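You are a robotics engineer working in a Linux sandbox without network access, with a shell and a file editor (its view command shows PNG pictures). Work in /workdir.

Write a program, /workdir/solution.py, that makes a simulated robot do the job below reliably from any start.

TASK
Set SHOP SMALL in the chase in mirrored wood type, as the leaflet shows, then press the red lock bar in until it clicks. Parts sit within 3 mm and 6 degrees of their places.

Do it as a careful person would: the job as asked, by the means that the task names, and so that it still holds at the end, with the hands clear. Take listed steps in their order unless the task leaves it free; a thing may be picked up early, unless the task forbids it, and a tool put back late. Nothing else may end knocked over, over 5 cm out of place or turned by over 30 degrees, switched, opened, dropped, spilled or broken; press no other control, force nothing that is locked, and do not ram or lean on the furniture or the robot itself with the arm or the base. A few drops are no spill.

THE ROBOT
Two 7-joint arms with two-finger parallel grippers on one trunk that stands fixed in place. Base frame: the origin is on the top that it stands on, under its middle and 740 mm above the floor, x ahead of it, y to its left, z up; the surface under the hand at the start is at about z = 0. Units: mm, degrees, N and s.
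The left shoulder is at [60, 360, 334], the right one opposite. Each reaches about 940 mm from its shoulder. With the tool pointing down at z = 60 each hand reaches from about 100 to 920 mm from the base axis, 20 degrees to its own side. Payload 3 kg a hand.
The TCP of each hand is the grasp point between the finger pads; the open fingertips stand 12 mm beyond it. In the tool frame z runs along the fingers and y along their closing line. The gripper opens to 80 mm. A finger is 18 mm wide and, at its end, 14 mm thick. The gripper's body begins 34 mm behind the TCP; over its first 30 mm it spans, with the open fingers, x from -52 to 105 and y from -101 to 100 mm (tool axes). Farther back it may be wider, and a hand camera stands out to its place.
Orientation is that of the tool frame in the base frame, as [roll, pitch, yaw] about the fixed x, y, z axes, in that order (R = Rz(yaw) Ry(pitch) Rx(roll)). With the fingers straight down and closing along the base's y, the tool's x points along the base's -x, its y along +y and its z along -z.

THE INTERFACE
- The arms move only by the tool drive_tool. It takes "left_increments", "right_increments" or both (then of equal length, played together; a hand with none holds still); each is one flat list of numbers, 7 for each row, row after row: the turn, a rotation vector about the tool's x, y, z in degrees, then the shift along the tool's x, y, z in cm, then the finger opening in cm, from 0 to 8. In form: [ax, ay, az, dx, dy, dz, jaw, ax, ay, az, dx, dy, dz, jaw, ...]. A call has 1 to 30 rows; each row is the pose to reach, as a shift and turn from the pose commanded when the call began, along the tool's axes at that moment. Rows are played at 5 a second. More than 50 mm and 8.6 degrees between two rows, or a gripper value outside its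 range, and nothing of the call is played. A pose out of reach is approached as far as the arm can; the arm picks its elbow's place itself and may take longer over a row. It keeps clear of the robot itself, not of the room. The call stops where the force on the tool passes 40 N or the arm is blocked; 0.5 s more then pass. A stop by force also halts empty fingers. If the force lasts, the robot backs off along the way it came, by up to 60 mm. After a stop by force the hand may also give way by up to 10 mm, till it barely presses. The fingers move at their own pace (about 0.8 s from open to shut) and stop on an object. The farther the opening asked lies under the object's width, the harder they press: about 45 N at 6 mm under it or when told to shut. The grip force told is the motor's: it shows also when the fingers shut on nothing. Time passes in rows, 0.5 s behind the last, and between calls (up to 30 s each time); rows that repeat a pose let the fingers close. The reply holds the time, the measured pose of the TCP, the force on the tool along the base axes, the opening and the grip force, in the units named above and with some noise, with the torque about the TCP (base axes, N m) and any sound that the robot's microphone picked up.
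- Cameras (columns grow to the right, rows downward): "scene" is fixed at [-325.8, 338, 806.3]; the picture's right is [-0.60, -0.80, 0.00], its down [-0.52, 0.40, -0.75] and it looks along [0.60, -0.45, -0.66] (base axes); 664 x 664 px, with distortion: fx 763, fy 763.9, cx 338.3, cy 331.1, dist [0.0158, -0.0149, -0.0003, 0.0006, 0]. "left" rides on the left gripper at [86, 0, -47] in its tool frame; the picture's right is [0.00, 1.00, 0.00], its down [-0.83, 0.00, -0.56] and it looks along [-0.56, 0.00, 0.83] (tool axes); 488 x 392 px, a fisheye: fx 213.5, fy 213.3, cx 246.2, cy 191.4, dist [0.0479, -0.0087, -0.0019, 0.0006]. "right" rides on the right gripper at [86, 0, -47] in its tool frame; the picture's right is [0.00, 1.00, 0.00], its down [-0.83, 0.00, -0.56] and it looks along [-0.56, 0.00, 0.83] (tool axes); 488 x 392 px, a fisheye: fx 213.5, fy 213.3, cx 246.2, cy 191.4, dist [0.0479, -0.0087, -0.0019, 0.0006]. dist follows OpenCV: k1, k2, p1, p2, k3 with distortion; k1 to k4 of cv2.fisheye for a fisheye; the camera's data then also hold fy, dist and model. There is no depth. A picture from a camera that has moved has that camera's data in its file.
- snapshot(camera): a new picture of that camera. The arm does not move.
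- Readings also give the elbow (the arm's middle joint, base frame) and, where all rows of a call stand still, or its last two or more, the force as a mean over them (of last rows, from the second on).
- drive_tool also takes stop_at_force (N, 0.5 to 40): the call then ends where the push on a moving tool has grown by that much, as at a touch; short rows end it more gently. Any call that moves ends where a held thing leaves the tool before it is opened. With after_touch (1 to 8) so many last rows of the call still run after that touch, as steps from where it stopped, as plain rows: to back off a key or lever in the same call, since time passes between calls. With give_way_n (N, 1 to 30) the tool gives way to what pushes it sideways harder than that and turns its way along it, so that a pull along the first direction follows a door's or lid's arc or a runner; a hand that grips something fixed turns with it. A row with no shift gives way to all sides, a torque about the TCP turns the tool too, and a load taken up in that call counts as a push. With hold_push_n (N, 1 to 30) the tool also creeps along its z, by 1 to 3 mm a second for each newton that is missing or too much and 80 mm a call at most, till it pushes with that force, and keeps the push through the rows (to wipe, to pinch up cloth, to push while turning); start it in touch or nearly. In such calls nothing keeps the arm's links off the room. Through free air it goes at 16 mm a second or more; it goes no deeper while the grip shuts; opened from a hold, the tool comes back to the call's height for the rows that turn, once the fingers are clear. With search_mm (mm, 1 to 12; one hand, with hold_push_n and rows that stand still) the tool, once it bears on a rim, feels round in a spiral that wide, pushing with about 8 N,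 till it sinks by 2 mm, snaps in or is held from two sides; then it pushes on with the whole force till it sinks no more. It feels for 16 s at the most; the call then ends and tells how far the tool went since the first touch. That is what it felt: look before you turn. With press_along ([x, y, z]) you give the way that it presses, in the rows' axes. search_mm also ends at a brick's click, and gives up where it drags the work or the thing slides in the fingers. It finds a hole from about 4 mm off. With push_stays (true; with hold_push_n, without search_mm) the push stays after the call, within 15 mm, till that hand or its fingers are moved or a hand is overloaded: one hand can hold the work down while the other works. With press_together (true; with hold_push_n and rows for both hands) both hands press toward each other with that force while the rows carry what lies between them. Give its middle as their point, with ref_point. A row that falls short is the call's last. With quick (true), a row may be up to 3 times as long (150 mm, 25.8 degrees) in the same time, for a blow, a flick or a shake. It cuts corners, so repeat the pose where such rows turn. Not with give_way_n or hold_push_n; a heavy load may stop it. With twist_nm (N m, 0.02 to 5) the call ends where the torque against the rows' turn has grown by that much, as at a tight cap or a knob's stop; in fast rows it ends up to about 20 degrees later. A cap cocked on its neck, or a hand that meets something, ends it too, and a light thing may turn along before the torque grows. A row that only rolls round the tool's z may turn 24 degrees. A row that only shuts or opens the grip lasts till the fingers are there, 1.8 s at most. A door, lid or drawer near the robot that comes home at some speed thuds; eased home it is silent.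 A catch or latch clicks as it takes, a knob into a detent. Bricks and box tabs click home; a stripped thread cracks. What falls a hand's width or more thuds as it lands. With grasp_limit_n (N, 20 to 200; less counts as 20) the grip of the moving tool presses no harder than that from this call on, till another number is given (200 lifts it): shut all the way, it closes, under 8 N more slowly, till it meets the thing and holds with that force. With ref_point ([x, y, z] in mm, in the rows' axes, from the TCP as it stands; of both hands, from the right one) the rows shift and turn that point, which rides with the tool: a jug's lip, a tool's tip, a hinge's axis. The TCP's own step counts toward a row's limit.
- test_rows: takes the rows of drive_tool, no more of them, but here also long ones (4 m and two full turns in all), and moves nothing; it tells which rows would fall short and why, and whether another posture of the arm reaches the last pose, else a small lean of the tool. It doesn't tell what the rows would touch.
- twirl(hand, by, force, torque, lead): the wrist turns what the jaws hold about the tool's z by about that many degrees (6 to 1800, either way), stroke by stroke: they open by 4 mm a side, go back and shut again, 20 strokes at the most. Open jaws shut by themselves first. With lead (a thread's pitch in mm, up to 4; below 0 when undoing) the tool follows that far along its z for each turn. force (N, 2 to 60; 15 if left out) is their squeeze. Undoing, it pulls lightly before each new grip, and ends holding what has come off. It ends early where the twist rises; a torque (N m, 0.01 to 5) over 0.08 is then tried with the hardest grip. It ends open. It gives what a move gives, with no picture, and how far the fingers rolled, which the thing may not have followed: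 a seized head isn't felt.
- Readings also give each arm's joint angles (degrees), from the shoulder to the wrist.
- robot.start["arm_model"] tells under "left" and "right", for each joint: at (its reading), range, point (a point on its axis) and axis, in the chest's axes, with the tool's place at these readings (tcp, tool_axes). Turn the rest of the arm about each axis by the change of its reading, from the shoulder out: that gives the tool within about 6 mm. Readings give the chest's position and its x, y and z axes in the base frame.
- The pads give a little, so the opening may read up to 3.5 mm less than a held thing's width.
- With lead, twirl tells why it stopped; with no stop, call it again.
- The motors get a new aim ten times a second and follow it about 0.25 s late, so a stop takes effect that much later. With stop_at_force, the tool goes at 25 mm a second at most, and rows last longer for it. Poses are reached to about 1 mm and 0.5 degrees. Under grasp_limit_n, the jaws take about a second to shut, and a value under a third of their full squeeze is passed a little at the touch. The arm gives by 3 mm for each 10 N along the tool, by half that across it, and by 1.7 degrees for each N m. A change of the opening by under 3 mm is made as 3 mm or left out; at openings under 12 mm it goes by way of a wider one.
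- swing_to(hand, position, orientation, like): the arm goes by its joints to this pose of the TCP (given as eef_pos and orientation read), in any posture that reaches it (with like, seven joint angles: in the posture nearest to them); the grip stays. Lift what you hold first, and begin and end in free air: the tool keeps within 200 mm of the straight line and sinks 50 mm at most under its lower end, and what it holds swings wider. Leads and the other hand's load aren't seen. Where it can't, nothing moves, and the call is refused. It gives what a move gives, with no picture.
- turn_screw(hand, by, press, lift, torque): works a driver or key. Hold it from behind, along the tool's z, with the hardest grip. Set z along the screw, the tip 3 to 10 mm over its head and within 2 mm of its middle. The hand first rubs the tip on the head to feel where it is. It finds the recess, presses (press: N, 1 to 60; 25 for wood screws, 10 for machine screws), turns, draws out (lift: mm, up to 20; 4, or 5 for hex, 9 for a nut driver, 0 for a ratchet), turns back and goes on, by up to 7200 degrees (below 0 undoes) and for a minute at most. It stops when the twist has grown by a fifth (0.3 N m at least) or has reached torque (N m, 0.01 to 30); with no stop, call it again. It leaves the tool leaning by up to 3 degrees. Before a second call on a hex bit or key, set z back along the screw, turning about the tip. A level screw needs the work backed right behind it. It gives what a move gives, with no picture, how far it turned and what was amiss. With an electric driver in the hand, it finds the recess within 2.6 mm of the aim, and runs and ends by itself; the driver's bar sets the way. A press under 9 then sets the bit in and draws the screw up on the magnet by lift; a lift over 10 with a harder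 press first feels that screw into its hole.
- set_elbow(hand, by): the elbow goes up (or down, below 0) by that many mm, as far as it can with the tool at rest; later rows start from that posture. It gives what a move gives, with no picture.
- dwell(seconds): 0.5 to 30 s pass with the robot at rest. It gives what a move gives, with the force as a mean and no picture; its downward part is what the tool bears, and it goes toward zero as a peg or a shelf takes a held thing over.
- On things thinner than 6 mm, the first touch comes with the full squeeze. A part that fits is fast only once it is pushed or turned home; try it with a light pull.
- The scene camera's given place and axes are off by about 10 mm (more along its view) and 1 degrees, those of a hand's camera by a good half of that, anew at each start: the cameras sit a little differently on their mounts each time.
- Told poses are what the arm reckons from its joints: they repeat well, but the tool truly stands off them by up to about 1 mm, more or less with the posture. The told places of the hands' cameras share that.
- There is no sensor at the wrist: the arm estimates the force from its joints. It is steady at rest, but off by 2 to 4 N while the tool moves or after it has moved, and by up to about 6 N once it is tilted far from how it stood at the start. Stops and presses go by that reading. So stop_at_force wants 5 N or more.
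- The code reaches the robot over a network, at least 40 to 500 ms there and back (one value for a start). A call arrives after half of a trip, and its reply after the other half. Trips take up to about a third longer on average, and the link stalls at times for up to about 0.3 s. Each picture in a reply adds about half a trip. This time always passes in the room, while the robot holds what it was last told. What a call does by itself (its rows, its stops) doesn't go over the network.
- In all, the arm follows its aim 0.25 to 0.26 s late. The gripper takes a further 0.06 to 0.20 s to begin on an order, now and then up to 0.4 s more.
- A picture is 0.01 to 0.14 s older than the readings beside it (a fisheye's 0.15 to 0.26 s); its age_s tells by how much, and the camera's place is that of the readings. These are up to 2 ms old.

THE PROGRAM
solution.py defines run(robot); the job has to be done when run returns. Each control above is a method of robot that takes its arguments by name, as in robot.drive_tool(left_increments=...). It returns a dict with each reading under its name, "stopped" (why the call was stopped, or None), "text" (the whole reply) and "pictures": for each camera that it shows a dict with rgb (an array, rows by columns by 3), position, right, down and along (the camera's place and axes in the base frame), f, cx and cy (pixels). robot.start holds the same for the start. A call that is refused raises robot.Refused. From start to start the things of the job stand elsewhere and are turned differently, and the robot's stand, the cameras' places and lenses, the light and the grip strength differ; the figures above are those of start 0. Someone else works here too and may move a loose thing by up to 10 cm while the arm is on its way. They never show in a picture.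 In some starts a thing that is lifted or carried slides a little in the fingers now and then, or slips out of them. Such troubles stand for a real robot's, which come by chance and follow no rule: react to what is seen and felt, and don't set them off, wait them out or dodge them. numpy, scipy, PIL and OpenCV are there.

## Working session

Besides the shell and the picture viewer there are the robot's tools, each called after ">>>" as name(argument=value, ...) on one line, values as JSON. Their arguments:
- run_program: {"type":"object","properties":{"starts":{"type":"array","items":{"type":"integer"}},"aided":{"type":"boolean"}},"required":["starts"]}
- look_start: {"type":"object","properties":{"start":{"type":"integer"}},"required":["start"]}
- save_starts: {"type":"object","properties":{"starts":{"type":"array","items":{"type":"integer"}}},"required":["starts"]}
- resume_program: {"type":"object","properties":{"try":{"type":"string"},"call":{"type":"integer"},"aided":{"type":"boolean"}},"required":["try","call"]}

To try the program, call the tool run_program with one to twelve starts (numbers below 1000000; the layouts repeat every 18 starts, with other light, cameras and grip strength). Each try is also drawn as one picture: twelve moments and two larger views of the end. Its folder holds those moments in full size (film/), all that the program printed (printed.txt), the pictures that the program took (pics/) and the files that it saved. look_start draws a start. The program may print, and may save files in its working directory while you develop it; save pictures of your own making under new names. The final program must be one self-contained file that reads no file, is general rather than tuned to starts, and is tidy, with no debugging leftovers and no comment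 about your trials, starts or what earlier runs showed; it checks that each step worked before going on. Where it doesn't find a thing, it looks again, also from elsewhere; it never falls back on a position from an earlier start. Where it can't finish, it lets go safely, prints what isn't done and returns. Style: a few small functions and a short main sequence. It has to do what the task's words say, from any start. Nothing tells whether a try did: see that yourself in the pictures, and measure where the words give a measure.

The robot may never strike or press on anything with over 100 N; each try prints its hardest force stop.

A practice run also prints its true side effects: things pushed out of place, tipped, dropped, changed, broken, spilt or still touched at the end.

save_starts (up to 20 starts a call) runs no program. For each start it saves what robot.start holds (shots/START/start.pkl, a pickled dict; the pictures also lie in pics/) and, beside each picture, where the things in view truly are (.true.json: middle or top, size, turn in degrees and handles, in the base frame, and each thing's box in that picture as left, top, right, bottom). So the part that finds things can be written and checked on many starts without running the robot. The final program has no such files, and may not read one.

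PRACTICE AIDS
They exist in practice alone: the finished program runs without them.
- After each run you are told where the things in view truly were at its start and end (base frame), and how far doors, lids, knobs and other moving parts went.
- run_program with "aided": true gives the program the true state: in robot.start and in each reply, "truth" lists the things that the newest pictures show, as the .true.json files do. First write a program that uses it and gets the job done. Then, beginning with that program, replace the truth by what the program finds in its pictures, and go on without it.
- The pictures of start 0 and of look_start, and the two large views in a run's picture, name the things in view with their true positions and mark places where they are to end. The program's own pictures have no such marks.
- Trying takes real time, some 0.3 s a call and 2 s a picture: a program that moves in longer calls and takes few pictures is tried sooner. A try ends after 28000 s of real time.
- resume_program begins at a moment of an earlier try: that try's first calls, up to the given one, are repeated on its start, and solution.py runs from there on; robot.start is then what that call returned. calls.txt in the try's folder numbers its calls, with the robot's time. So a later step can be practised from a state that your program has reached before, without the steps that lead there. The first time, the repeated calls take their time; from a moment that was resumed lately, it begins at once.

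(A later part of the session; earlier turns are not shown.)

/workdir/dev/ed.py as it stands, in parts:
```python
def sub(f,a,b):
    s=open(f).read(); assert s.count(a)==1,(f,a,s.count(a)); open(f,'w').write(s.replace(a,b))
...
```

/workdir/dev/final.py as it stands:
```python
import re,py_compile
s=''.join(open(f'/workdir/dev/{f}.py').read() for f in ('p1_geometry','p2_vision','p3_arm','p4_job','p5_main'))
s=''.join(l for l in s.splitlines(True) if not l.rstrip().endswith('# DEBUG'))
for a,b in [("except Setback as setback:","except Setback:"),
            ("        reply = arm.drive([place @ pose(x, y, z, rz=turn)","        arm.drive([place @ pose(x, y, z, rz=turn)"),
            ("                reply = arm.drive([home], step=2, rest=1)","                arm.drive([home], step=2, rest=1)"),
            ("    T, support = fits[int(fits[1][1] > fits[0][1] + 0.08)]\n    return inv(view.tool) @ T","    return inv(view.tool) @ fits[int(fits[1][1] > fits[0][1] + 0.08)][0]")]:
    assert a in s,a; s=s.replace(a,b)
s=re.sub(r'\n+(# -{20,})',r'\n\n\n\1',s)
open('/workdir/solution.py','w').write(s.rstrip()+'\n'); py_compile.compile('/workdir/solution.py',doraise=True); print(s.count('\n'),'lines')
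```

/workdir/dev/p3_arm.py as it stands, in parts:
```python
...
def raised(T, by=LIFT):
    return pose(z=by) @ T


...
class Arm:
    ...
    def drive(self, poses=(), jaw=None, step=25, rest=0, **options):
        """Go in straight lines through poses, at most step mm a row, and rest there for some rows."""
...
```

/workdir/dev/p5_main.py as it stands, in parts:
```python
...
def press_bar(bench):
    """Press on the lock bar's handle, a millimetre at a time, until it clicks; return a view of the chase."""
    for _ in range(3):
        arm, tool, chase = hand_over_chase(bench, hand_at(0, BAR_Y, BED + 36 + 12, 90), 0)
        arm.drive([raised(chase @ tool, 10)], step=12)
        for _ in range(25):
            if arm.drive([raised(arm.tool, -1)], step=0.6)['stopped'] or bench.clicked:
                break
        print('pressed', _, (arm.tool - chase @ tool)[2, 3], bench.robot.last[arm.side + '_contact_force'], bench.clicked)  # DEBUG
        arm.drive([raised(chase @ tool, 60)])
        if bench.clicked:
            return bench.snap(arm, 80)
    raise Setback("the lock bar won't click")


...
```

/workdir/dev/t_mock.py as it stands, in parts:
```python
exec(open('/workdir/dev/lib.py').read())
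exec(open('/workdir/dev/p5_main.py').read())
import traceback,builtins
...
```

>>> run_program(starts=[70,71,72,73,74,75,76,77,78,79,80,81], aided=false)

```text
start 70: the program ran to its end; ended at 1271 s after 638 calls; force stops 1, the hardest at 40 N; side effects: none; picture: runs/036_start70/film.png
truly, at the start (base frame, mm): type letter s middle [240.0, 272.0, 12.0], turned 129.0 degrees; type letter h middle [389.0, 517.0, 12.0], turned -167.0 degrees; type letter o middle [325.0, 425.0, 12.0], turned -132.0 degrees; type letter p middle [251.0, -117.0, 12.0], turned 143.0 degrees; type letter s middle [433.0, 258.0, 12.0], turned -96.0 degrees; type letter m middle [464.0, -38.0, 12.0], turned 69.0 degrees; type letter a middle [490.0, 425.0, 12.0], turned 151.0 degrees; type letter l middle [60.0, 202.0, 12.0], turned -9.0 degrees; type letter l middle [257.0, 154.0, 12.0], turned -81.0 degrees; spacing block middle [432.0, -209.0, 9.0], turned -167.0 degrees; spacing strip middle [325.0, -65.0, 9.0], turned -7.0 degrees; lock bar middle [219.0, -205.0, 10.0], turned 4.0 degrees; type setting leaflet middle [653.0, 105.0, 133.0], turned -89.0 degrees
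truly, at the end (base frame, mm): type letter s middle [417.0, 46.0, 18.0], turned -90.0 degrees; type letter h middle [416.0, 72.0, 18.0], turned 90.0 degrees; type letter o middle [416.0, 99.0, 18.0], turned -90.0 degrees; type letter p middle [417.0, 124.0, 18.0], turned -90.0 degrees; type letter s middle [364.0, 46.0, 18.0], turned -90.0 degrees; type letter m middle [364.0, 76.0, 18.0], turned -90.0 degrees; type letter a middle [364.0, 109.0, 18.0], turned -90.0 degrees; type letter l middle [364.0, 155.0, 18.0], turned -90.0 degrees; type letter l middle [364.0, 135.0, 18.0], turned -90.0 degrees; spacing block middle [416.0, 150.0, 15.0], turned -90.0 degrees; spacing strip middle [390.0, 100.0, 15.0], turned 90.0 degrees; lock bar middle [333.0, 100.0, 24.0], turned 90.0 degrees; type setting leaflet middle [653.0, 105.0, 133.0], turned -89.0 degrees

start 71: the program ran to its end; ended at 912 s after 493 calls; force stops 0; side effects: none; picture: runs/036_start71/film.png
truly, at the start (base frame, mm): type letter s middle [426.0, -185.0, 12.0], turned 8.0 degrees; type letter h middle [126.0, 53.0, 12.0], turned 69.0 degrees; type letter o middle [71.0, 85.0, 12.0], turned 1.0 degrees; type letter p middle [506.0, 314.0, 12.0], turned -57.0 degrees; type letter s middle [199.0, 15.0, 12.0], turned -167.0 degrees; type letter m middle [520.0, 248.0, 12.0], turned 124.0 degrees; type letter a middle [371.0, 185.0, 12.0], turned 120.0 degrees; type letter l middle [309.0, 332.0, 12.0], turned -54.0 degrees; type letter l middle [198.0, -120.0, 12.0], turned 20.0 degrees; spacing block middle [407.0, -344.0, 9.0], turned 79.0 degrees; spacing strip middle [282.0, -316.0, 9.0], turned -173.0 degrees; lock bar middle [114.0, -58.0, 10.0], turned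 -84.0 degrees; type setting leaflet middle [595.0, -13.0, 133.0], turned -89.0 degrees
truly, at the end (base frame, mm): type letter s middle [314.0, -104.0, 18.0], turned -90.0 degrees; type letter h middle [367.0, -78.0, 18.0], turned 90.0 degrees; type letter o middle [367.0, -51.0, 18.0], turned -90.0 degrees; type letter p middle [367.0, -26.0, 18.0], turned -90.0 degrees; type letter s middle [367.0, -104.0, 18.0], turned -90.0 degrees; type letter m middle [314.0, -74.0, 18.0], turned -90.0 degrees; type letter a middle [314.0, -41.0, 18.0], turned -90.0 degrees; type letter l middle [314.0, 6.0, 18.0], turned -90.0 degrees; type letter l middle [314.0, -14.0, 18.0], turned -90.0 degrees; spacing block middle [367.0, 0.0, 15.0], turned 90.0 degrees; spacing strip middle [340.0, -50.0, 15.0], turned -90.0 degrees; lock bar middle [283.0, -50.0, 24.0], turned -90.0 degrees; type setting leaflet middle [595.0, -13.0, 133.0], turned -89.0 degrees

start 72: the program ran to its end; ended at 770 s after 438 calls; force stops 0; side effects: none; picture: runs/036_start72/film.png
truly, at the start (base frame, mm): type letter s middle [154.0, 72.0, 12.0], turned -139.0 degrees; type letter h middle [566.0, 221.0, 12.0], turned -111.0 degrees; type letter o middle [283.0, 16.0, 12.0], turned -52.0 degrees; type letter p middle [397.0, 154.0, 12.0], turned -87.0 degrees; type letter s middle [404.0, 13.0, 12.0], turned 56.0 degrees; type letter m middle [562.0, 155.0, 12.0], turned 139.0 degrees; type letter a middle [236.0, -219.0, 12.0], turned -84.0 degrees; type letter l middle [136.0, 157.0, 12.0], turned 152.0 degrees; type letter l middle [320.0, 227.0, 12.0], turned -82.0 degrees; spacing block middle [300.0, -401.0, 9.0], turned -155.0 degrees; spacing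 strip middle [256.0, -299.0, 9.0], turned -171.0 degrees; lock bar middle [577.0, -453.0, 10.0], turned 119.0 degrees; type setting leaflet middle [605.0, -124.0, 133.0], turned -81.0 degrees
truly, at the end (base frame, mm): type letter s middle [364.0, -204.0, 18.0], turned 90.0 degrees; type letter h middle [417.0, -178.0, 18.0], turned -90.0 degrees; type letter o middle [417.0, -151.0, 18.0], turned -90.0 degrees; type letter p middle [417.0, -126.0, 18.0], turned -90.0 degrees; type letter s middle [417.0, -204.0, 18.0], turned 90.0 degrees; type letter m middle [364.0, -174.0, 18.0], turned -90.0 degrees; type letter a middle [364.0, -141.0, 18.0], turned -90.0 degrees; type letter l middle [364.0, -94.0, 18.0], turned -90.0 degrees; type letter l middle [364.0, -114.0, 18.0], turned -90.0 degrees; spacing block middle [416.0, -100.0, 15.0], turned 90.0 degrees; spacing strip middle [390.0, -150.0, 15.0], turned -90.0 degrees; lock bar middle [333.0, -150.0, 24.0], turned 90.0 degrees; type setting leaflet middle [605.0, -124.0, 133.0], turned -81.0 degrees

start 73: the program ran to its end; ended at 842 s after 449 calls; force stops 0; side effects: none; picture: runs/036_start73/film.png
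truly, at the start (base frame, mm): type letter s middle [246.0, 0.0, 12.0], turned -5.0 degrees; type letter h middle [303.0, 168.0, 12.0], turned -132.0 degrees; type letter o middle [373.0, 241.0, 12.0], turned 105.0 degrees; type letter p middle [460.0, 165.0, 12.0], turned 60.0 degrees; type letter s middle [596.0, 150.0, 12.0], turned -56.0 degrees; type letter m middle [456.0, 33.0, 12.0], turned -105.0 degrees; type letter a middle [230.0, 126.0, 12.0], turned -9.0 degrees; type letter l middle [393.0, 117.0, 12.0], turned 95.0 degrees; type letter l middle [336.0, 66.0, 12.0], turned 145.0 degrees; spacing block middle [236.0, -285.0, 9.0], turned 15.0 degrees; spacing strip middle [284.0, -476.0, 9.0], turned -98.0 degrees; lock bar middle [181.0, -154.0, 10.0], turned 46.0 degrees; type setting leaflet middle [633.0, -114.0, 133.0], turned -86.0 degrees
truly, at the end (base frame, mm): type letter s middle [416.0, -154.0, 18.0], turned -90.0 degrees; type letter h middle [416.0, -128.0, 18.0], turned -90.0 degrees; type letter o middle [416.0, -101.0, 18.0], turned 90.0 degrees; type letter p middle [416.0, -77.0, 18.0], turned -90.0 degrees; type letter s middle [364.0, -154.0, 18.0], turned -90.0 degrees; type letter m middle [364.0, -124.0, 18.0], turned -90.0 degrees; type letter a middle [364.0, -91.0, 18.0], turned -90.0 degrees; type letter l middle [364.0, -45.0, 18.0], turned -90.0 degrees; type letter l middle [364.0, -65.0, 18.0], turned -90.0 degrees; spacing block middle [416.0, -51.0, 15.0], turned 90.0 degrees; spacing strip middle [390.0, -101.0, 15.0], turned -90.0 degrees; lock bar middle [333.0, -100.0, 24.0], turned -90.0 degrees; type setting leaflet middle [633.0, -114.0, 133.0], turned -86.0 degrees

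start 74: the program ran to its end; ended at 1009 s after 475 calls; force stops 0; side effects: none; picture: runs/036_start74/film.png
truly, at the start (base frame, mm): type letter s middle [489.0, 232.0, 12.0], turned -3.0 degrees; type letter h middle [161.0, 194.0, 12.0], turned 102.0 degrees; type letter o middle [213.0, 325.0, 12.0], turned 37.0 degrees; type letter p middle [233.0, 30.0, 12.0], turned 144.0 degrees; type letter s middle [427.0, 234.0, 12.0], turned 167.0 degrees; type letter m middle [468.0, 137.0, 12.0], turned -161.0 degrees; type letter a middle [509.0, 11.0, 12.0], turned 171.0 degrees; type letter l middle [416.0, 59.0, 12.0], turned 177.0 degrees; type letter l middle [225.0, 109.0, 12.0], turned -141.0 degrees; spacing block middle [478.0, -252.0, 9.0], turned -154.0 degrees; spacing strip middle [201.0, -300.0, 9.0], turned 11.0 degrees; lock bar middle [185.0, -166.0, 10.0], turned -14.0 degrees; type setting leaflet middle [650.0, -51.0, 133.0], turned -91.0 degrees
truly, at the end (base frame, mm): type letter s middle [364.0, -154.0, 18.0], turned -90.0 degrees; type letter h middle [416.0, -128.0, 18.0], turned -90.0 degrees; type letter o middle [416.0, -101.0, 18.0], turned -90.0 degrees; type letter p middle [416.0, -77.0, 18.0], turned -90.0 degrees; type letter s middle [416.0, -154.0, 18.0], turned 90.0 degrees; type letter m middle [364.0, -124.0, 18.0], turned -90.0 degrees; type letter a middle [364.0, -91.0, 18.0], turned -90.0 degrees; type letter l middle [364.0, -65.0, 18.0], turned -90.0 degrees; type letter l middle [364.0, -45.0, 18.0], turned -90.0 degrees; spacing block middle [416.0, -50.0, 15.0], turned -90.0 degrees; spacing strip middle [390.0, -100.0, 15.0], turned -90.0 degrees; lock bar middle [333.0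, -100.0, 24.0], turned -90.0 degrees; type setting leaflet middle [650.0, -51.0, 133.0], turned -91.0 degrees
Not done: the left hand fell short. In the chase: S H O P block strip S M A L L bar.

start 75: the program ran to its end; ended at 767 s after 431 calls; force stops 0; side effects: none; picture: runs/036_start75/film.png
truly, at the start (base frame, mm): type letter s middle [514.0, 273.0, 12.0], turned 50.0 degrees; type letter h middle [426.0, 333.0, 12.0], turned -21.0 degrees; type letter o middle [233.0, 119.0, 12.0], turned 73.0 degrees; type letter p middle [398.0, 412.0, 12.0], turned -52.0 degrees; type letter s middle [280.0, 316.0, 12.0], turned -180.0 degrees; type letter m middle [424.0, 228.0, 12.0], turned 159.0 degrees; type letter a middle [197.0, -70.0, 12.0], turned 30.0 degrees; type letter l middle [259.0, 245.0, 12.0], turned -173.0 degrees; type letter l middle [343.0, 157.0, 12.0], turned -178.0 degrees; spacing block middle [478.0, -306.0, 9.0], turned -125.0 degrees; spacing strip middle [395.0, -265.0, 9.0], turned -84.0 degrees; lock bar middle [167.0, -191.0, 10.0], turned -50.0 degrees; type setting leaflet middle [615.0, -8.0, 133.0], turned -89.0 degrees
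truly, at the end (base frame, mm): type letter s middle [416.0, -54.0, 18.0], turned 90.0 degrees; type letter h middle [417.0, -28.0, 18.0], turned -90.0 degrees; type letter o middle [417.0, -1.0, 18.0], turned 90.0 degrees; type letter p middle [417.0, 24.0, 18.0], turned -90.0 degrees; type letter s middle [364.0, -54.0, 18.0], turned 90.0 degrees; type letter m middle [364.0, -24.0, 18.0], turned -90.0 degrees; type letter a middle [364.0, 10.0, 18.0], turned -90.0 degrees; type letter l middle [364.0, 56.0, 18.0], turned -90.0 degrees; type letter l middle [364.0, 36.0, 18.0], turned -90.0 degrees; spacing block middle [417.0, 50.0, 15.0], turned -90.0 degrees; spacing strip middle [390.0, 0.0, 15.0], turned -90.0 degrees; lock bar middle [333.0, 0.0, 24.0], turned -90.0 degrees; type setting leaflet middle [615.0, -8.0, 133.0], turned -89.0 degrees

start 76: the program ran to its end; ended at 807 s after 423 calls; force stops 0; side effects: none; picture: runs/036_start76/film.png
truly, at the start (base frame, mm): type letter h middle [386.0, 73.0, 12.0], turned 58.0 degrees; type letter o middle [211.0, -34.0, 12.0], turned 163.0 degrees; type letter p middle [440.0, 185.0, 12.0], turned -140.0 degrees; type letter s middle [313.0, 244.0, 12.0], turned 87.0 degrees; type letter m middle [210.0, 62.0, 12.0], turned -25.0 degrees; type letter a middle [252.0, 331.0, 12.0], turned 140.0 degrees; type letter l middle [378.0, 362.0, 12.0], turned -152.0 degrees; type letter l middle [243.0, 133.0, 12.0], turned -87.0 degrees; spacing block middle [247.0, -439.0, 9.0], turned 4.0 degrees; spacing strip middle [192.0, -203.0, 9.0], turned -98.0 degrees; lock bar middle [439.0, -285.0, 10.0], turned 105.0 degrees; type setting leaflet middle [596.0, -9.0, 133.0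], turned -91.0 degrees
truly, at the end (base frame, mm): type letter s middle [366.0, -104.0, 18.0], turned 90.0 degrees; type letter h middle [366.0, -78.0, 18.0], turned 90.0 degrees; type letter o middle [367.0, -51.0, 18.0], turned 90.0 degrees; type letter p middle [367.0, -26.0, 18.0], turned -90.0 degrees; type letter s middle [314.0, -104.0, 18.0], turned 90.0 degrees; type letter m middle [314.0, -74.0, 18.0], turned -90.0 degrees; type letter a middle [315.0, -41.0, 18.0], turned -90.0 degrees; type letter l middle [314.0, 5.0, 18.0], turned -90.0 degrees; type letter l middle [314.0, -15.0, 18.0], turned -90.0 degrees; spacing block middle [367.0, 0.0, 15.0], turned -90.0 degrees; spacing strip middle [341.0, -51.0, 15.0], turned -90.0 degrees; lock bar middle [283.0, -50.0, 24.0], turned -90.0 degrees; type setting leaflet middle [596.0, -9.0, 133.0], turned -91.0 degrees

start 77: the program ran to its end; ended at 679 s after 386 calls; force stops 0; side effects: none; picture: runs/036_start77/film.png
truly, at the start (base frame, mm): type letter s middle [297.0, 439.0, 12.0], turned -145.0 degrees; type letter h middle [214.0, 299.0, 12.0], turned 157.0 degrees; type letter o middle [326.0, 296.0, 12.0], turned 122.0 degrees; type letter p middle [195.0, 14.0, 12.0], turned 121.0 degrees; type letter s middle [374.0, 369.0, 12.0], turned -33.0 degrees; type letter m middle [466.0, 146.0, 12.0], turned -22.0 degrees; type letter a middle [239.0, 132.0, 12.0], turned -10.0 degrees; type letter l middle [292.0, 124.0, 12.0], turned 165.0 degrees; type letter l middle [272.0, 38.0, 12.0], turned 0.0 degrees; spacing block middle [562.0, -235.0, 9.0], turned -78.0 degrees; spacing strip middle [447.0, -170.0, 9.0], turned 40.0 degrees; lock bar middle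 [332.0, -166.0, 10.0], turned 102.0 degrees; type setting leaflet middle [648.0, 55.0, 133.0], turned -91.0 degrees
truly, at the end (base frame, mm): type letter s middle [365.0, -54.0, 18.0], turned 90.0 degrees; type letter h middle [417.0, -28.0, 18.0], turned -90.0 degrees; type letter o middle [417.0, -1.0, 18.0], turned 90.0 degrees; type letter p middle [417.0, 24.0, 18.0], turned -90.0 degrees; type letter s middle [417.0, -54.0, 18.0], turned -90.0 degrees; type letter m middle [364.0, -24.0, 18.0], turned -90.0 degrees; type letter a middle [364.0, 10.0, 18.0], turned -90.0 degrees; type letter l middle [364.0, 56.0, 18.0], turned -90.0 degrees; type letter l middle [364.0, 36.0, 18.0], turned -90.0 degrees; spacing block middle [416.0, 50.0, 15.0], turned -90.0 degrees; spacing strip middle [390.0, -1.0, 15.0], turned 90.0 degrees; lock bar middle [333.0, 0.0, 24.0], turned -90.0 degrees; type setting leaflet middle [648.0, 55.0, 133.0], turned -91.0 degrees

start 78: the program ran to its end; ended at 853 s after 457 calls; force stops 0; side effects: none; picture: runs/036_start78/film.png
truly, at the start (base frame, mm): type letter s middle [172.0, 192.0, 12.0], turned 61.0 degrees; type letter h middle [296.0, 286.0, 12.0], turned 75.0 degrees; type letter o middle [364.0, 109.0, 12.0], turned 53.0 degrees; type letter p middle [172.0, 70.0, 12.0], turned 171.0 degrees; type letter s middle [103.0, 232.0, 12.0], turned -149.0 degrees; type letter m middle [270.0, 79.0, 12.0], turned -4.0 degrees; type letter a middle [121.0, -66.0, 12.0], turned 129.0 degrees; type letter l middle [189.0, 367.0, 12.0], turned -23.0 degrees; type letter l middle [376.0, 414.0, 12.0], turned 111.0 degrees; spacing block middle [285.0, -234.0, 9.0], turned 109.0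 degrees; spacing strip middle [333.0, -342.0, 9.0], turned -83.0 degrees; lock bar middle [83.0, -219.0, 10.0], turned -69.0 degrees; type setting leaflet middle [591.0, -35.0, 133.0], turned -90.0 degrees
truly, at the end (base frame, mm): type letter s middle [366.0, -104.0, 18.0], turned 90.0 degrees; type letter h middle [366.0, -78.0, 18.0], turned 90.0 degrees; type letter o middle [366.0, -51.0, 18.0], turned 90.0 degrees; type letter p middle [366.0, -27.0, 18.0], turned -90.0 degrees; type letter s middle [314.0, -104.0, 18.0], turned 90.0 degrees; type letter m middle [314.0, -74.0, 18.0], turned -90.0 degrees; type letter a middle [314.0, -40.0, 18.0], turned -90.0 degrees; type letter l middle [314.0, -15.0, 18.0], turned -90.0 degrees; type letter l middle [315.0, 6.0, 18.0], turned -90.0 degrees; spacing block middle [366.0, 0.0, 15.0], turned 90.0 degrees; spacing strip middle [340.0, -50.0, 15.0], turned -90.0 degrees; lock bar middle [283.0, -50.0, 24.0], turned -90.0 degrees; type setting leaflet middle [591.0, -35.0, 133.0], turned -90.0 degrees

start 79: the program ran to its end; ended at 850 s after 466 calls; force stops 0; side effects: none; picture: runs/036_start79/film.png
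truly, at the start (base frame, mm): type letter s middle [421.0, 323.0, 12.0], turned 109.0 degrees; type letter h middle [279.0, 340.0, 12.0], turned -67.0 degrees; type letter o middle [461.0, 220.0, 12.0], turned -104.0 degrees; type letter p middle [153.0, 78.0, 12.0], turned 157.0 degrees; type letter s middle [491.0, 11.0, 12.0], turned -161.0 degrees; type letter m middle [584.0, 316.0, 12.0], turned 52.0 degrees; type letter a middle [184.0, 263.0, 12.0], turned 134.0 degrees; type letter l middle [529.0, 373.0, 12.0], turned -3.0 degrees; type letter l middle [340.0, 232.0, 12.0], turned 9.0 degrees; spacing block middle [474.0, -341.0, 9.0], turned -126.0 degrees; spacing strip middle [421.0, -235.0, 9.0], turned -106.0 degrees; lock bar middle [207.0, -94.0, 10.0], turned 95.0 degrees; type setting leaflet middle [646.0, 21.0, 133.0], turned -87.0 degrees
truly, at the end (base frame, mm): type letter s middle [364.0, -54.0, 18.0], turned 90.0 degrees; type letter h middle [417.0, -28.0, 18.0], turned 90.0 degrees; type letter o middle [417.0, -1.0, 18.0], turned -90.0 degrees; type letter p middle [417.0, 24.0, 18.0], turned -90.0 degrees; type letter s middle [417.0, -54.0, 18.0], turned 90.0 degrees; type letter m middle [364.0, -24.0, 18.0], turned -90.0 degrees; type letter a middle [364.0, 10.0, 18.0], turned -90.0 degrees; type letter l middle [364.0, 56.0, 18.0], turned -90.0 degrees; type letter l middle [364.0, 35.0, 18.0], turned -90.0 degrees; spacing block middle [417.0, 50.0, 15.0], turned -90.0 degrees; spacing strip middle [390.0, 0.0, 15.0], turned -90.0 degrees; lock bar middle [333.0, 0.0, 24.0], turned -90.0 degrees; type setting leaflet middle [646.0, 21.0, 133.0], turned -87.0 degrees

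start 80: the program ran to its end; ended at 972 s after 536 calls; force stops 2, the hardest at 71 N; side effects: none; picture: runs/036_start80/film.png
truly, at the start (base frame, mm): type letter s middle [205.0, 75.0, 12.0], turned 105.0 degrees; type letter h middle [307.0, 204.0, 12.0], turned 6.0 degrees; type letter o middle [112.0, 207.0, 12.0], turned 156.0 degrees; type letter p middle [466.0, 298.0, 12.0], turned -161.0 degrees; type letter s middle [318.0, 36.0, 12.0], turned 87.0 degrees; type letter m middle [99.0, 77.0, 12.0], turned 32.0 degrees; type letter a middle [168.0, -60.0, 12.0], turned -125.0 degrees; type letter l middle [445.0, -48.0, 12.0], turned 150.0 degrees; type letter l middle [417.0, 212.0, 12.0], turned -84.0 degrees; spacing block middle [467.0, -225.0, 9.0], turned 110.0 degrees; spacing strip middle [197.0, -436.0, 9.0], turned 110.0 degrees; lock bar middle [270.0, -266.0, 10.0], turned -121.0 degrees; type setting leaflet middle [582.0, 37.0, 133.0], turned -90.0 degrees
truly, at the end (base frame, mm): type letter s middle [315.0, -154.0, 18.0], turned 90.0 degrees; type letter h middle [367.0, -128.0, 18.0], turned -90.0 degrees; type letter o middle [367.0, -101.0, 18.0], turned 90.0 degrees; type letter p middle [367.0, -76.0, 18.0], turned -90.0 degrees; type letter s middle [367.0, -154.0, 18.0], turned 90.0 degrees; type letter m middle [314.0, -124.0, 18.0], turned -90.0 degrees; type letter a middle [314.0, -90.0, 18.0], turned -90.0 degrees; type letter l middle [314.0, -64.0, 18.0], turned -90.0 degrees; type letter l middle [314.0, -44.0, 18.0], turned -90.0 degrees; spacing block middle [367.0, -50.0, 15.0], turned 90.0 degrees; spacing strip middle [340.0, -100.0, 15.0], turned 90.0 degrees; lock bar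 middle [283.0, -100.0, 24.0], turned -90.0 degrees

start 81: the program ran to its end; ended at 1029 s after 473 calls; force stops 0; side effects: none; picture: runs/036_start81/film.png
truly, at the start (base frame, mm): type letter s middle [223.0, 225.0, 12.0], turned 41.0 degrees; type letter h middle [342.0, 140.0, 12.0], turned -112.0 degrees; type letter o middle [192.0, 315.0, 12.0], turned 133.0 degrees; type letter p middle [420.0, 183.0, 12.0], turned 133.0 degrees; type letter m middle [571.0, 209.0, 12.0], turned -103.0 degrees; type letter a middle [294.0, 366.0, 12.0], turned 157.0 degrees; type letter l middle [260.0, 92.0, 12.0], turned 46.0 degrees; type letter l middle [381.0, 333.0, 12.0], turned 109.0 degrees; spacing block middle [278.0, -236.0, 9.0], turned 2.0 degrees; spacing strip middle [432.0, -143.0, 9.0], turned 89.0 degrees; lock bar middle [191.0, -183.0, 10.0], turned -116.0 degrees; type setting leaflet middle [601.0, -48.0, 133.0], turned -89.0 degrees
truly, at the end (base frame, mm): type letter s middle [314.0, -104.0, 18.0], turned 90.0 degrees; type letter h middle [366.0, -78.0, 18.0], turned -90.0 degrees; type letter o middle [366.0, -51.0, 18.0], turned 90.0 degrees; type letter p middle [367.0, -26.0, 18.0], turned -90.0 degrees; type letter s middle [367.0, -104.0, 18.0], turned -90.0 degrees; type letter m middle [314.0, -74.0, 18.0], turned -90.0 degrees; type letter a middle [314.0, -41.0, 18.0], turned -90.0 degrees; type letter l middle [315.0, -14.0, 18.0], turned -90.0 degrees; type letter l middle [315.0, 6.0, 18.0], turned -90.0 degrees; spacing block middle [367.0, 0.0, 15.0], turned 90.0 degrees; spacing strip middle [340.0, -50.0, 15.0], turned 90.0 degrees; lock bar middle [283.0, -50.0, 24.0], turned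 -90.0 degrees; type setting leaflet middle [601.0, -48.0, 133.0], turned -89.0 degrees
```

```bash
cd /workdir/runs; ls 036_start74; tail -32 036_start74/calls.txt | cut -c1-260; echo; grep -n -i "limit\|passed" 036_start80/calls.txt 036_start70/calls.txt | cut -c1-330; tail -8 036_start80/calls.txt | cut -c1-260
```

```text
calls.txt
film
film.png
pics
printed.txt
solution.py
444 967.3 s swing_to
445 968.5 s drive_tool
446 968.7 s snapshot
447 970.4 s drive_tool
448 973.8 s drive_tool
449 975.5 s drive_tool
450 977.0 s drive_tool
451 979.4 s drive_tool
452 979.6 s snapshot
453 983.0 s swing_to
454 985.3 s drive_tool
455 985.5 s snapshot
456 987.0 s drive_tool
457 988.2 s drive_tool
458 989.3 s drive_tool
459 990.4 s drive_tool
460 991.6 s drive_tool
461 992.7 s drive_tool
462 993.8 s drive_tool
463 995.0 s drive_tool
464 996.1 s drive_tool
465 997.3 s drive_tool
466 998.4 s drive_tool
467 999.5 s drive_tool
468 1000.7 s drive_tool
469 1001.8 s drive_tool
470 1003.0 s drive_tool
471 1004.1 s drive_tool
472 1005.2 s drive_tool
473 1006.4 s drive_tool
474 1007.5 s drive_tool
475 1008.9 s drive_tool

529 965.0 s drive_tool
530 965.9 s drive_tool
531 966.9 s drive_tool
532 967.9 s drive_tool
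533 968.8 s drive_tool
534 970.0 s drive_tool
535 972.4 s drive_tool
536 972.4 s snapshot
```

```bash
cd /workdir/dev; cp ../solution.py /workdir/dev/final_v1.py; python - <<'E'
exec(open('/workdir/dev/ed.py').read())
sub('p5_main.py',"        arm.drive([raised(chase @ tool, 60)])\n","        arm.drive([raised(arm.tool, 7)], step=4)    # takes the strain off the arm\n        arm.drive([raised(chase @ tool, 60)])\n")
E
./mk.sh p1_geometry.py p2_vision.py p3_arm.py p4_job.py p5_main.py dbg.py x_job.py
```

```text
built
```

>>> run_program(starts=[80,70,74], aided=true)

```text
start 80: the program ran to its end; ended at 919 s after 520 calls; force stops 0; side effects: none; picture: runs/037_start80/film.png
truly, at the start (base frame, mm): type letter s middle [205.0, 75.0, 12.0], turned 105.0 degrees; type letter h middle [307.0, 204.0, 12.0], turned 6.0 degrees; type letter o middle [112.0, 207.0, 12.0], turned 156.0 degrees; type letter p middle [466.0, 298.0, 12.0], turned -161.0 degrees; type letter s middle [318.0, 36.0, 12.0], turned 87.0 degrees; type letter m middle [99.0, 77.0, 12.0], turned 32.0 degrees; type letter a middle [168.0, -60.0, 12.0], turned -125.0 degrees; type letter l middle [445.0, -48.0, 12.0], turned 150.0 degrees; type letter l middle [417.0, 212.0, 12.0], turned -84.0 degrees; spacing block middle [467.0, -225.0, 9.0], turned 110.0 degrees; spacing strip middle [197.0, -436.0, 9.0], turned 110.0 degrees; lock bar middle [270.0, -266.0, 10.0], turned -121.0 degrees; type setting leaflet middle [582.0, 37.0, 133.0], turned -90.0 degrees
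truly, at the end (base frame, mm): type letter s middle [315.0, -154.0, 18.0], turned 90.0 degrees; type letter h middle [367.0, -128.0, 18.0], turned -90.0 degrees; type letter o middle [367.0, -101.0, 18.0], turned 90.0 degrees; type letter p middle [367.0, -76.0, 18.0], turned -90.0 degrees; type letter s middle [367.0, -154.0, 18.0], turned 90.0 degrees; type letter m middle [315.0, -124.0, 18.0], turned -90.0 degrees; type letter a middle [315.0, -91.0, 18.0], turned -90.0 degrees; type letter l middle [315.0, -64.0, 18.0], turned -90.0 degrees; type letter l middle [315.0, -44.0, 18.0], turned -90.0 degrees; spacing block middle [367.0, -50.0, 15.0], turned 90.0 degrees; spacing strip middle [341.0, -100.0, 15.0], turned 90.0 degrees; lock bar middle [283.0, -100.0, 24.0], turned -90.0 degrees
DONE
cpu 103 searches 3

start 70: the program ran to its end; ended at 826 s after 463 calls; force stops 0; side effects: none; picture: runs/037_start70/film.png
truly, at the start (base frame, mm): type letter s middle [240.0, 272.0, 12.0], turned 129.0 degrees; type letter h middle [389.0, 517.0, 12.0], turned -167.0 degrees; type letter o middle [325.0, 425.0, 12.0], turned -132.0 degrees; type letter p middle [251.0, -117.0, 12.0], turned 143.0 degrees; type letter s middle [433.0, 258.0, 12.0], turned -96.0 degrees; type letter m middle [464.0, -38.0, 12.0], turned 69.0 degrees; type letter a middle [490.0, 425.0, 12.0], turned 151.0 degrees; type letter l middle [60.0, 202.0, 12.0], turned -9.0 degrees; type letter l middle [257.0, 154.0, 12.0], turned -81.0 degrees; spacing block middle [432.0, -209.0, 9.0], turned -167.0 degrees; spacing strip middle [325.0, -65.0, 9.0], turned -7.0 degrees; lock bar middle [219.0, -205.0, 10.0], turned 4.0 degrees; type setting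 leaflet middle [653.0, 105.0, 133.0], turned -89.0 degrees
truly, at the end (base frame, mm): type letter s middle [364.0, 46.0, 18.0], turned -90.0 degrees; type letter h middle [417.0, 72.0, 18.0], turned 90.0 degrees; type letter o middle [417.0, 99.0, 18.0], turned -90.0 degrees; type letter p middle [417.0, 124.0, 18.0], turned -90.0 degrees; type letter s middle [417.0, 46.0, 18.0], turned -90.0 degrees; type letter m middle [364.0, 76.0, 18.0], turned -90.0 degrees; type letter a middle [364.0, 109.0, 18.0], turned -90.0 degrees; type letter l middle [364.0, 155.0, 18.0], turned -90.0 degrees; type letter l middle [364.0, 135.0, 18.0], turned -90.0 degrees; spacing block middle [416.0, 150.0, 15.0], turned -90.0 degrees; spacing strip middle [390.0, 99.0, 15.0], turned 90.0 degrees; lock bar middle [333.0, 100.0, 24.0], turned 90.0 degrees; type setting leaflet middle [653.0, 105.0, 133.0], turned -89.0 degrees
DONE
cpu 72 searches 2

start 74: the program ran to its end; ended at 933 s after 460 calls; force stops 0; side effects: none; picture: runs/037_start74/film.png
truly, at the start (base frame, mm): type letter s middle [489.0, 232.0, 12.0], turned -3.0 degrees; type letter h middle [161.0, 194.0, 12.0], turned 102.0 degrees; type letter o middle [213.0, 325.0, 12.0], turned 37.0 degrees; type letter p middle [233.0, 30.0, 12.0], turned 144.0 degrees; type letter s middle [427.0, 234.0, 12.0], turned 167.0 degrees; type letter m middle [468.0, 137.0, 12.0], turned -161.0 degrees; type letter a middle [509.0, 11.0, 12.0], turned 171.0 degrees; type letter l middle [416.0, 59.0, 12.0], turned 177.0 degrees; type letter l middle [225.0, 109.0, 12.0], turned -141.0 degrees; spacing block middle [478.0, -252.0, 9.0], turned -154.0 degrees; spacing strip middle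 [201.0, -300.0, 9.0], turned 11.0 degrees; lock bar middle [185.0, -166.0, 10.0], turned -14.0 degrees; type setting leaflet middle [650.0, -51.0, 133.0], turned -91.0 degrees
truly, at the end (base frame, mm): type letter s middle [364.0, -154.0, 18.0], turned -90.0 degrees; type letter h middle [416.0, -128.0, 18.0], turned -90.0 degrees; type letter o middle [416.0, -101.0, 18.0], turned -90.0 degrees; type letter p middle [416.0, -76.0, 18.0], turned -90.0 degrees; type letter s middle [416.0, -154.0, 18.0], turned 90.0 degrees; type letter m middle [364.0, -124.0, 18.0], turned -90.0 degrees; type letter a middle [364.0, -90.0, 18.0], turned -90.0 degrees; type letter l middle [364.0, -64.0, 18.0], turned -90.0 degrees; type letter l middle [364.0, -44.0, 18.0], turned -90.0 degrees; spacing block middle [416.0, -50.0, 15.0], turned -90.0 degrees; spacing strip middle [390.0, -101.0, 15.0], turned -90.0 degrees; lock bar middle [333.0, -100.0, 24.0], turned -90.0 degrees; type setting leaflet middle [650.0, -51.0, 133.0], turned -91.0 degrees
DONE
cpu 130 searches 1
```

```bash
cd /workdir/dev; python final.py; python unused.py; wc -l /workdir/solution.py; grep -n "DEBUG\|truth\|open(" /workdir/solution.py | head; awk 'length>120' /workdir/solution.py | wc -l; diff final_v1.py /workdir/solution.py
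```

```text
1514 lines
unused def run
unused def __init__
unused def __init__
unused def __init__
unused def __init__
unused def __init__
[(38, 'seat'), (36, 'guesses_at'), (29, 'fit'), (28, 'plan_laying'), (28, 'detour'), (24, 'find_edges'), (21, 'survey'), (21, 'push_up'), (20, 'line_up'), (19, 'postures'), (19, 'calibrate'), (18, 'find_parts')]
1513 /workdir/solution.py
0
1472a1473
>         arm.drive([raised(arm.tool, 7)], step=4)    # takes the strain off the arm
```

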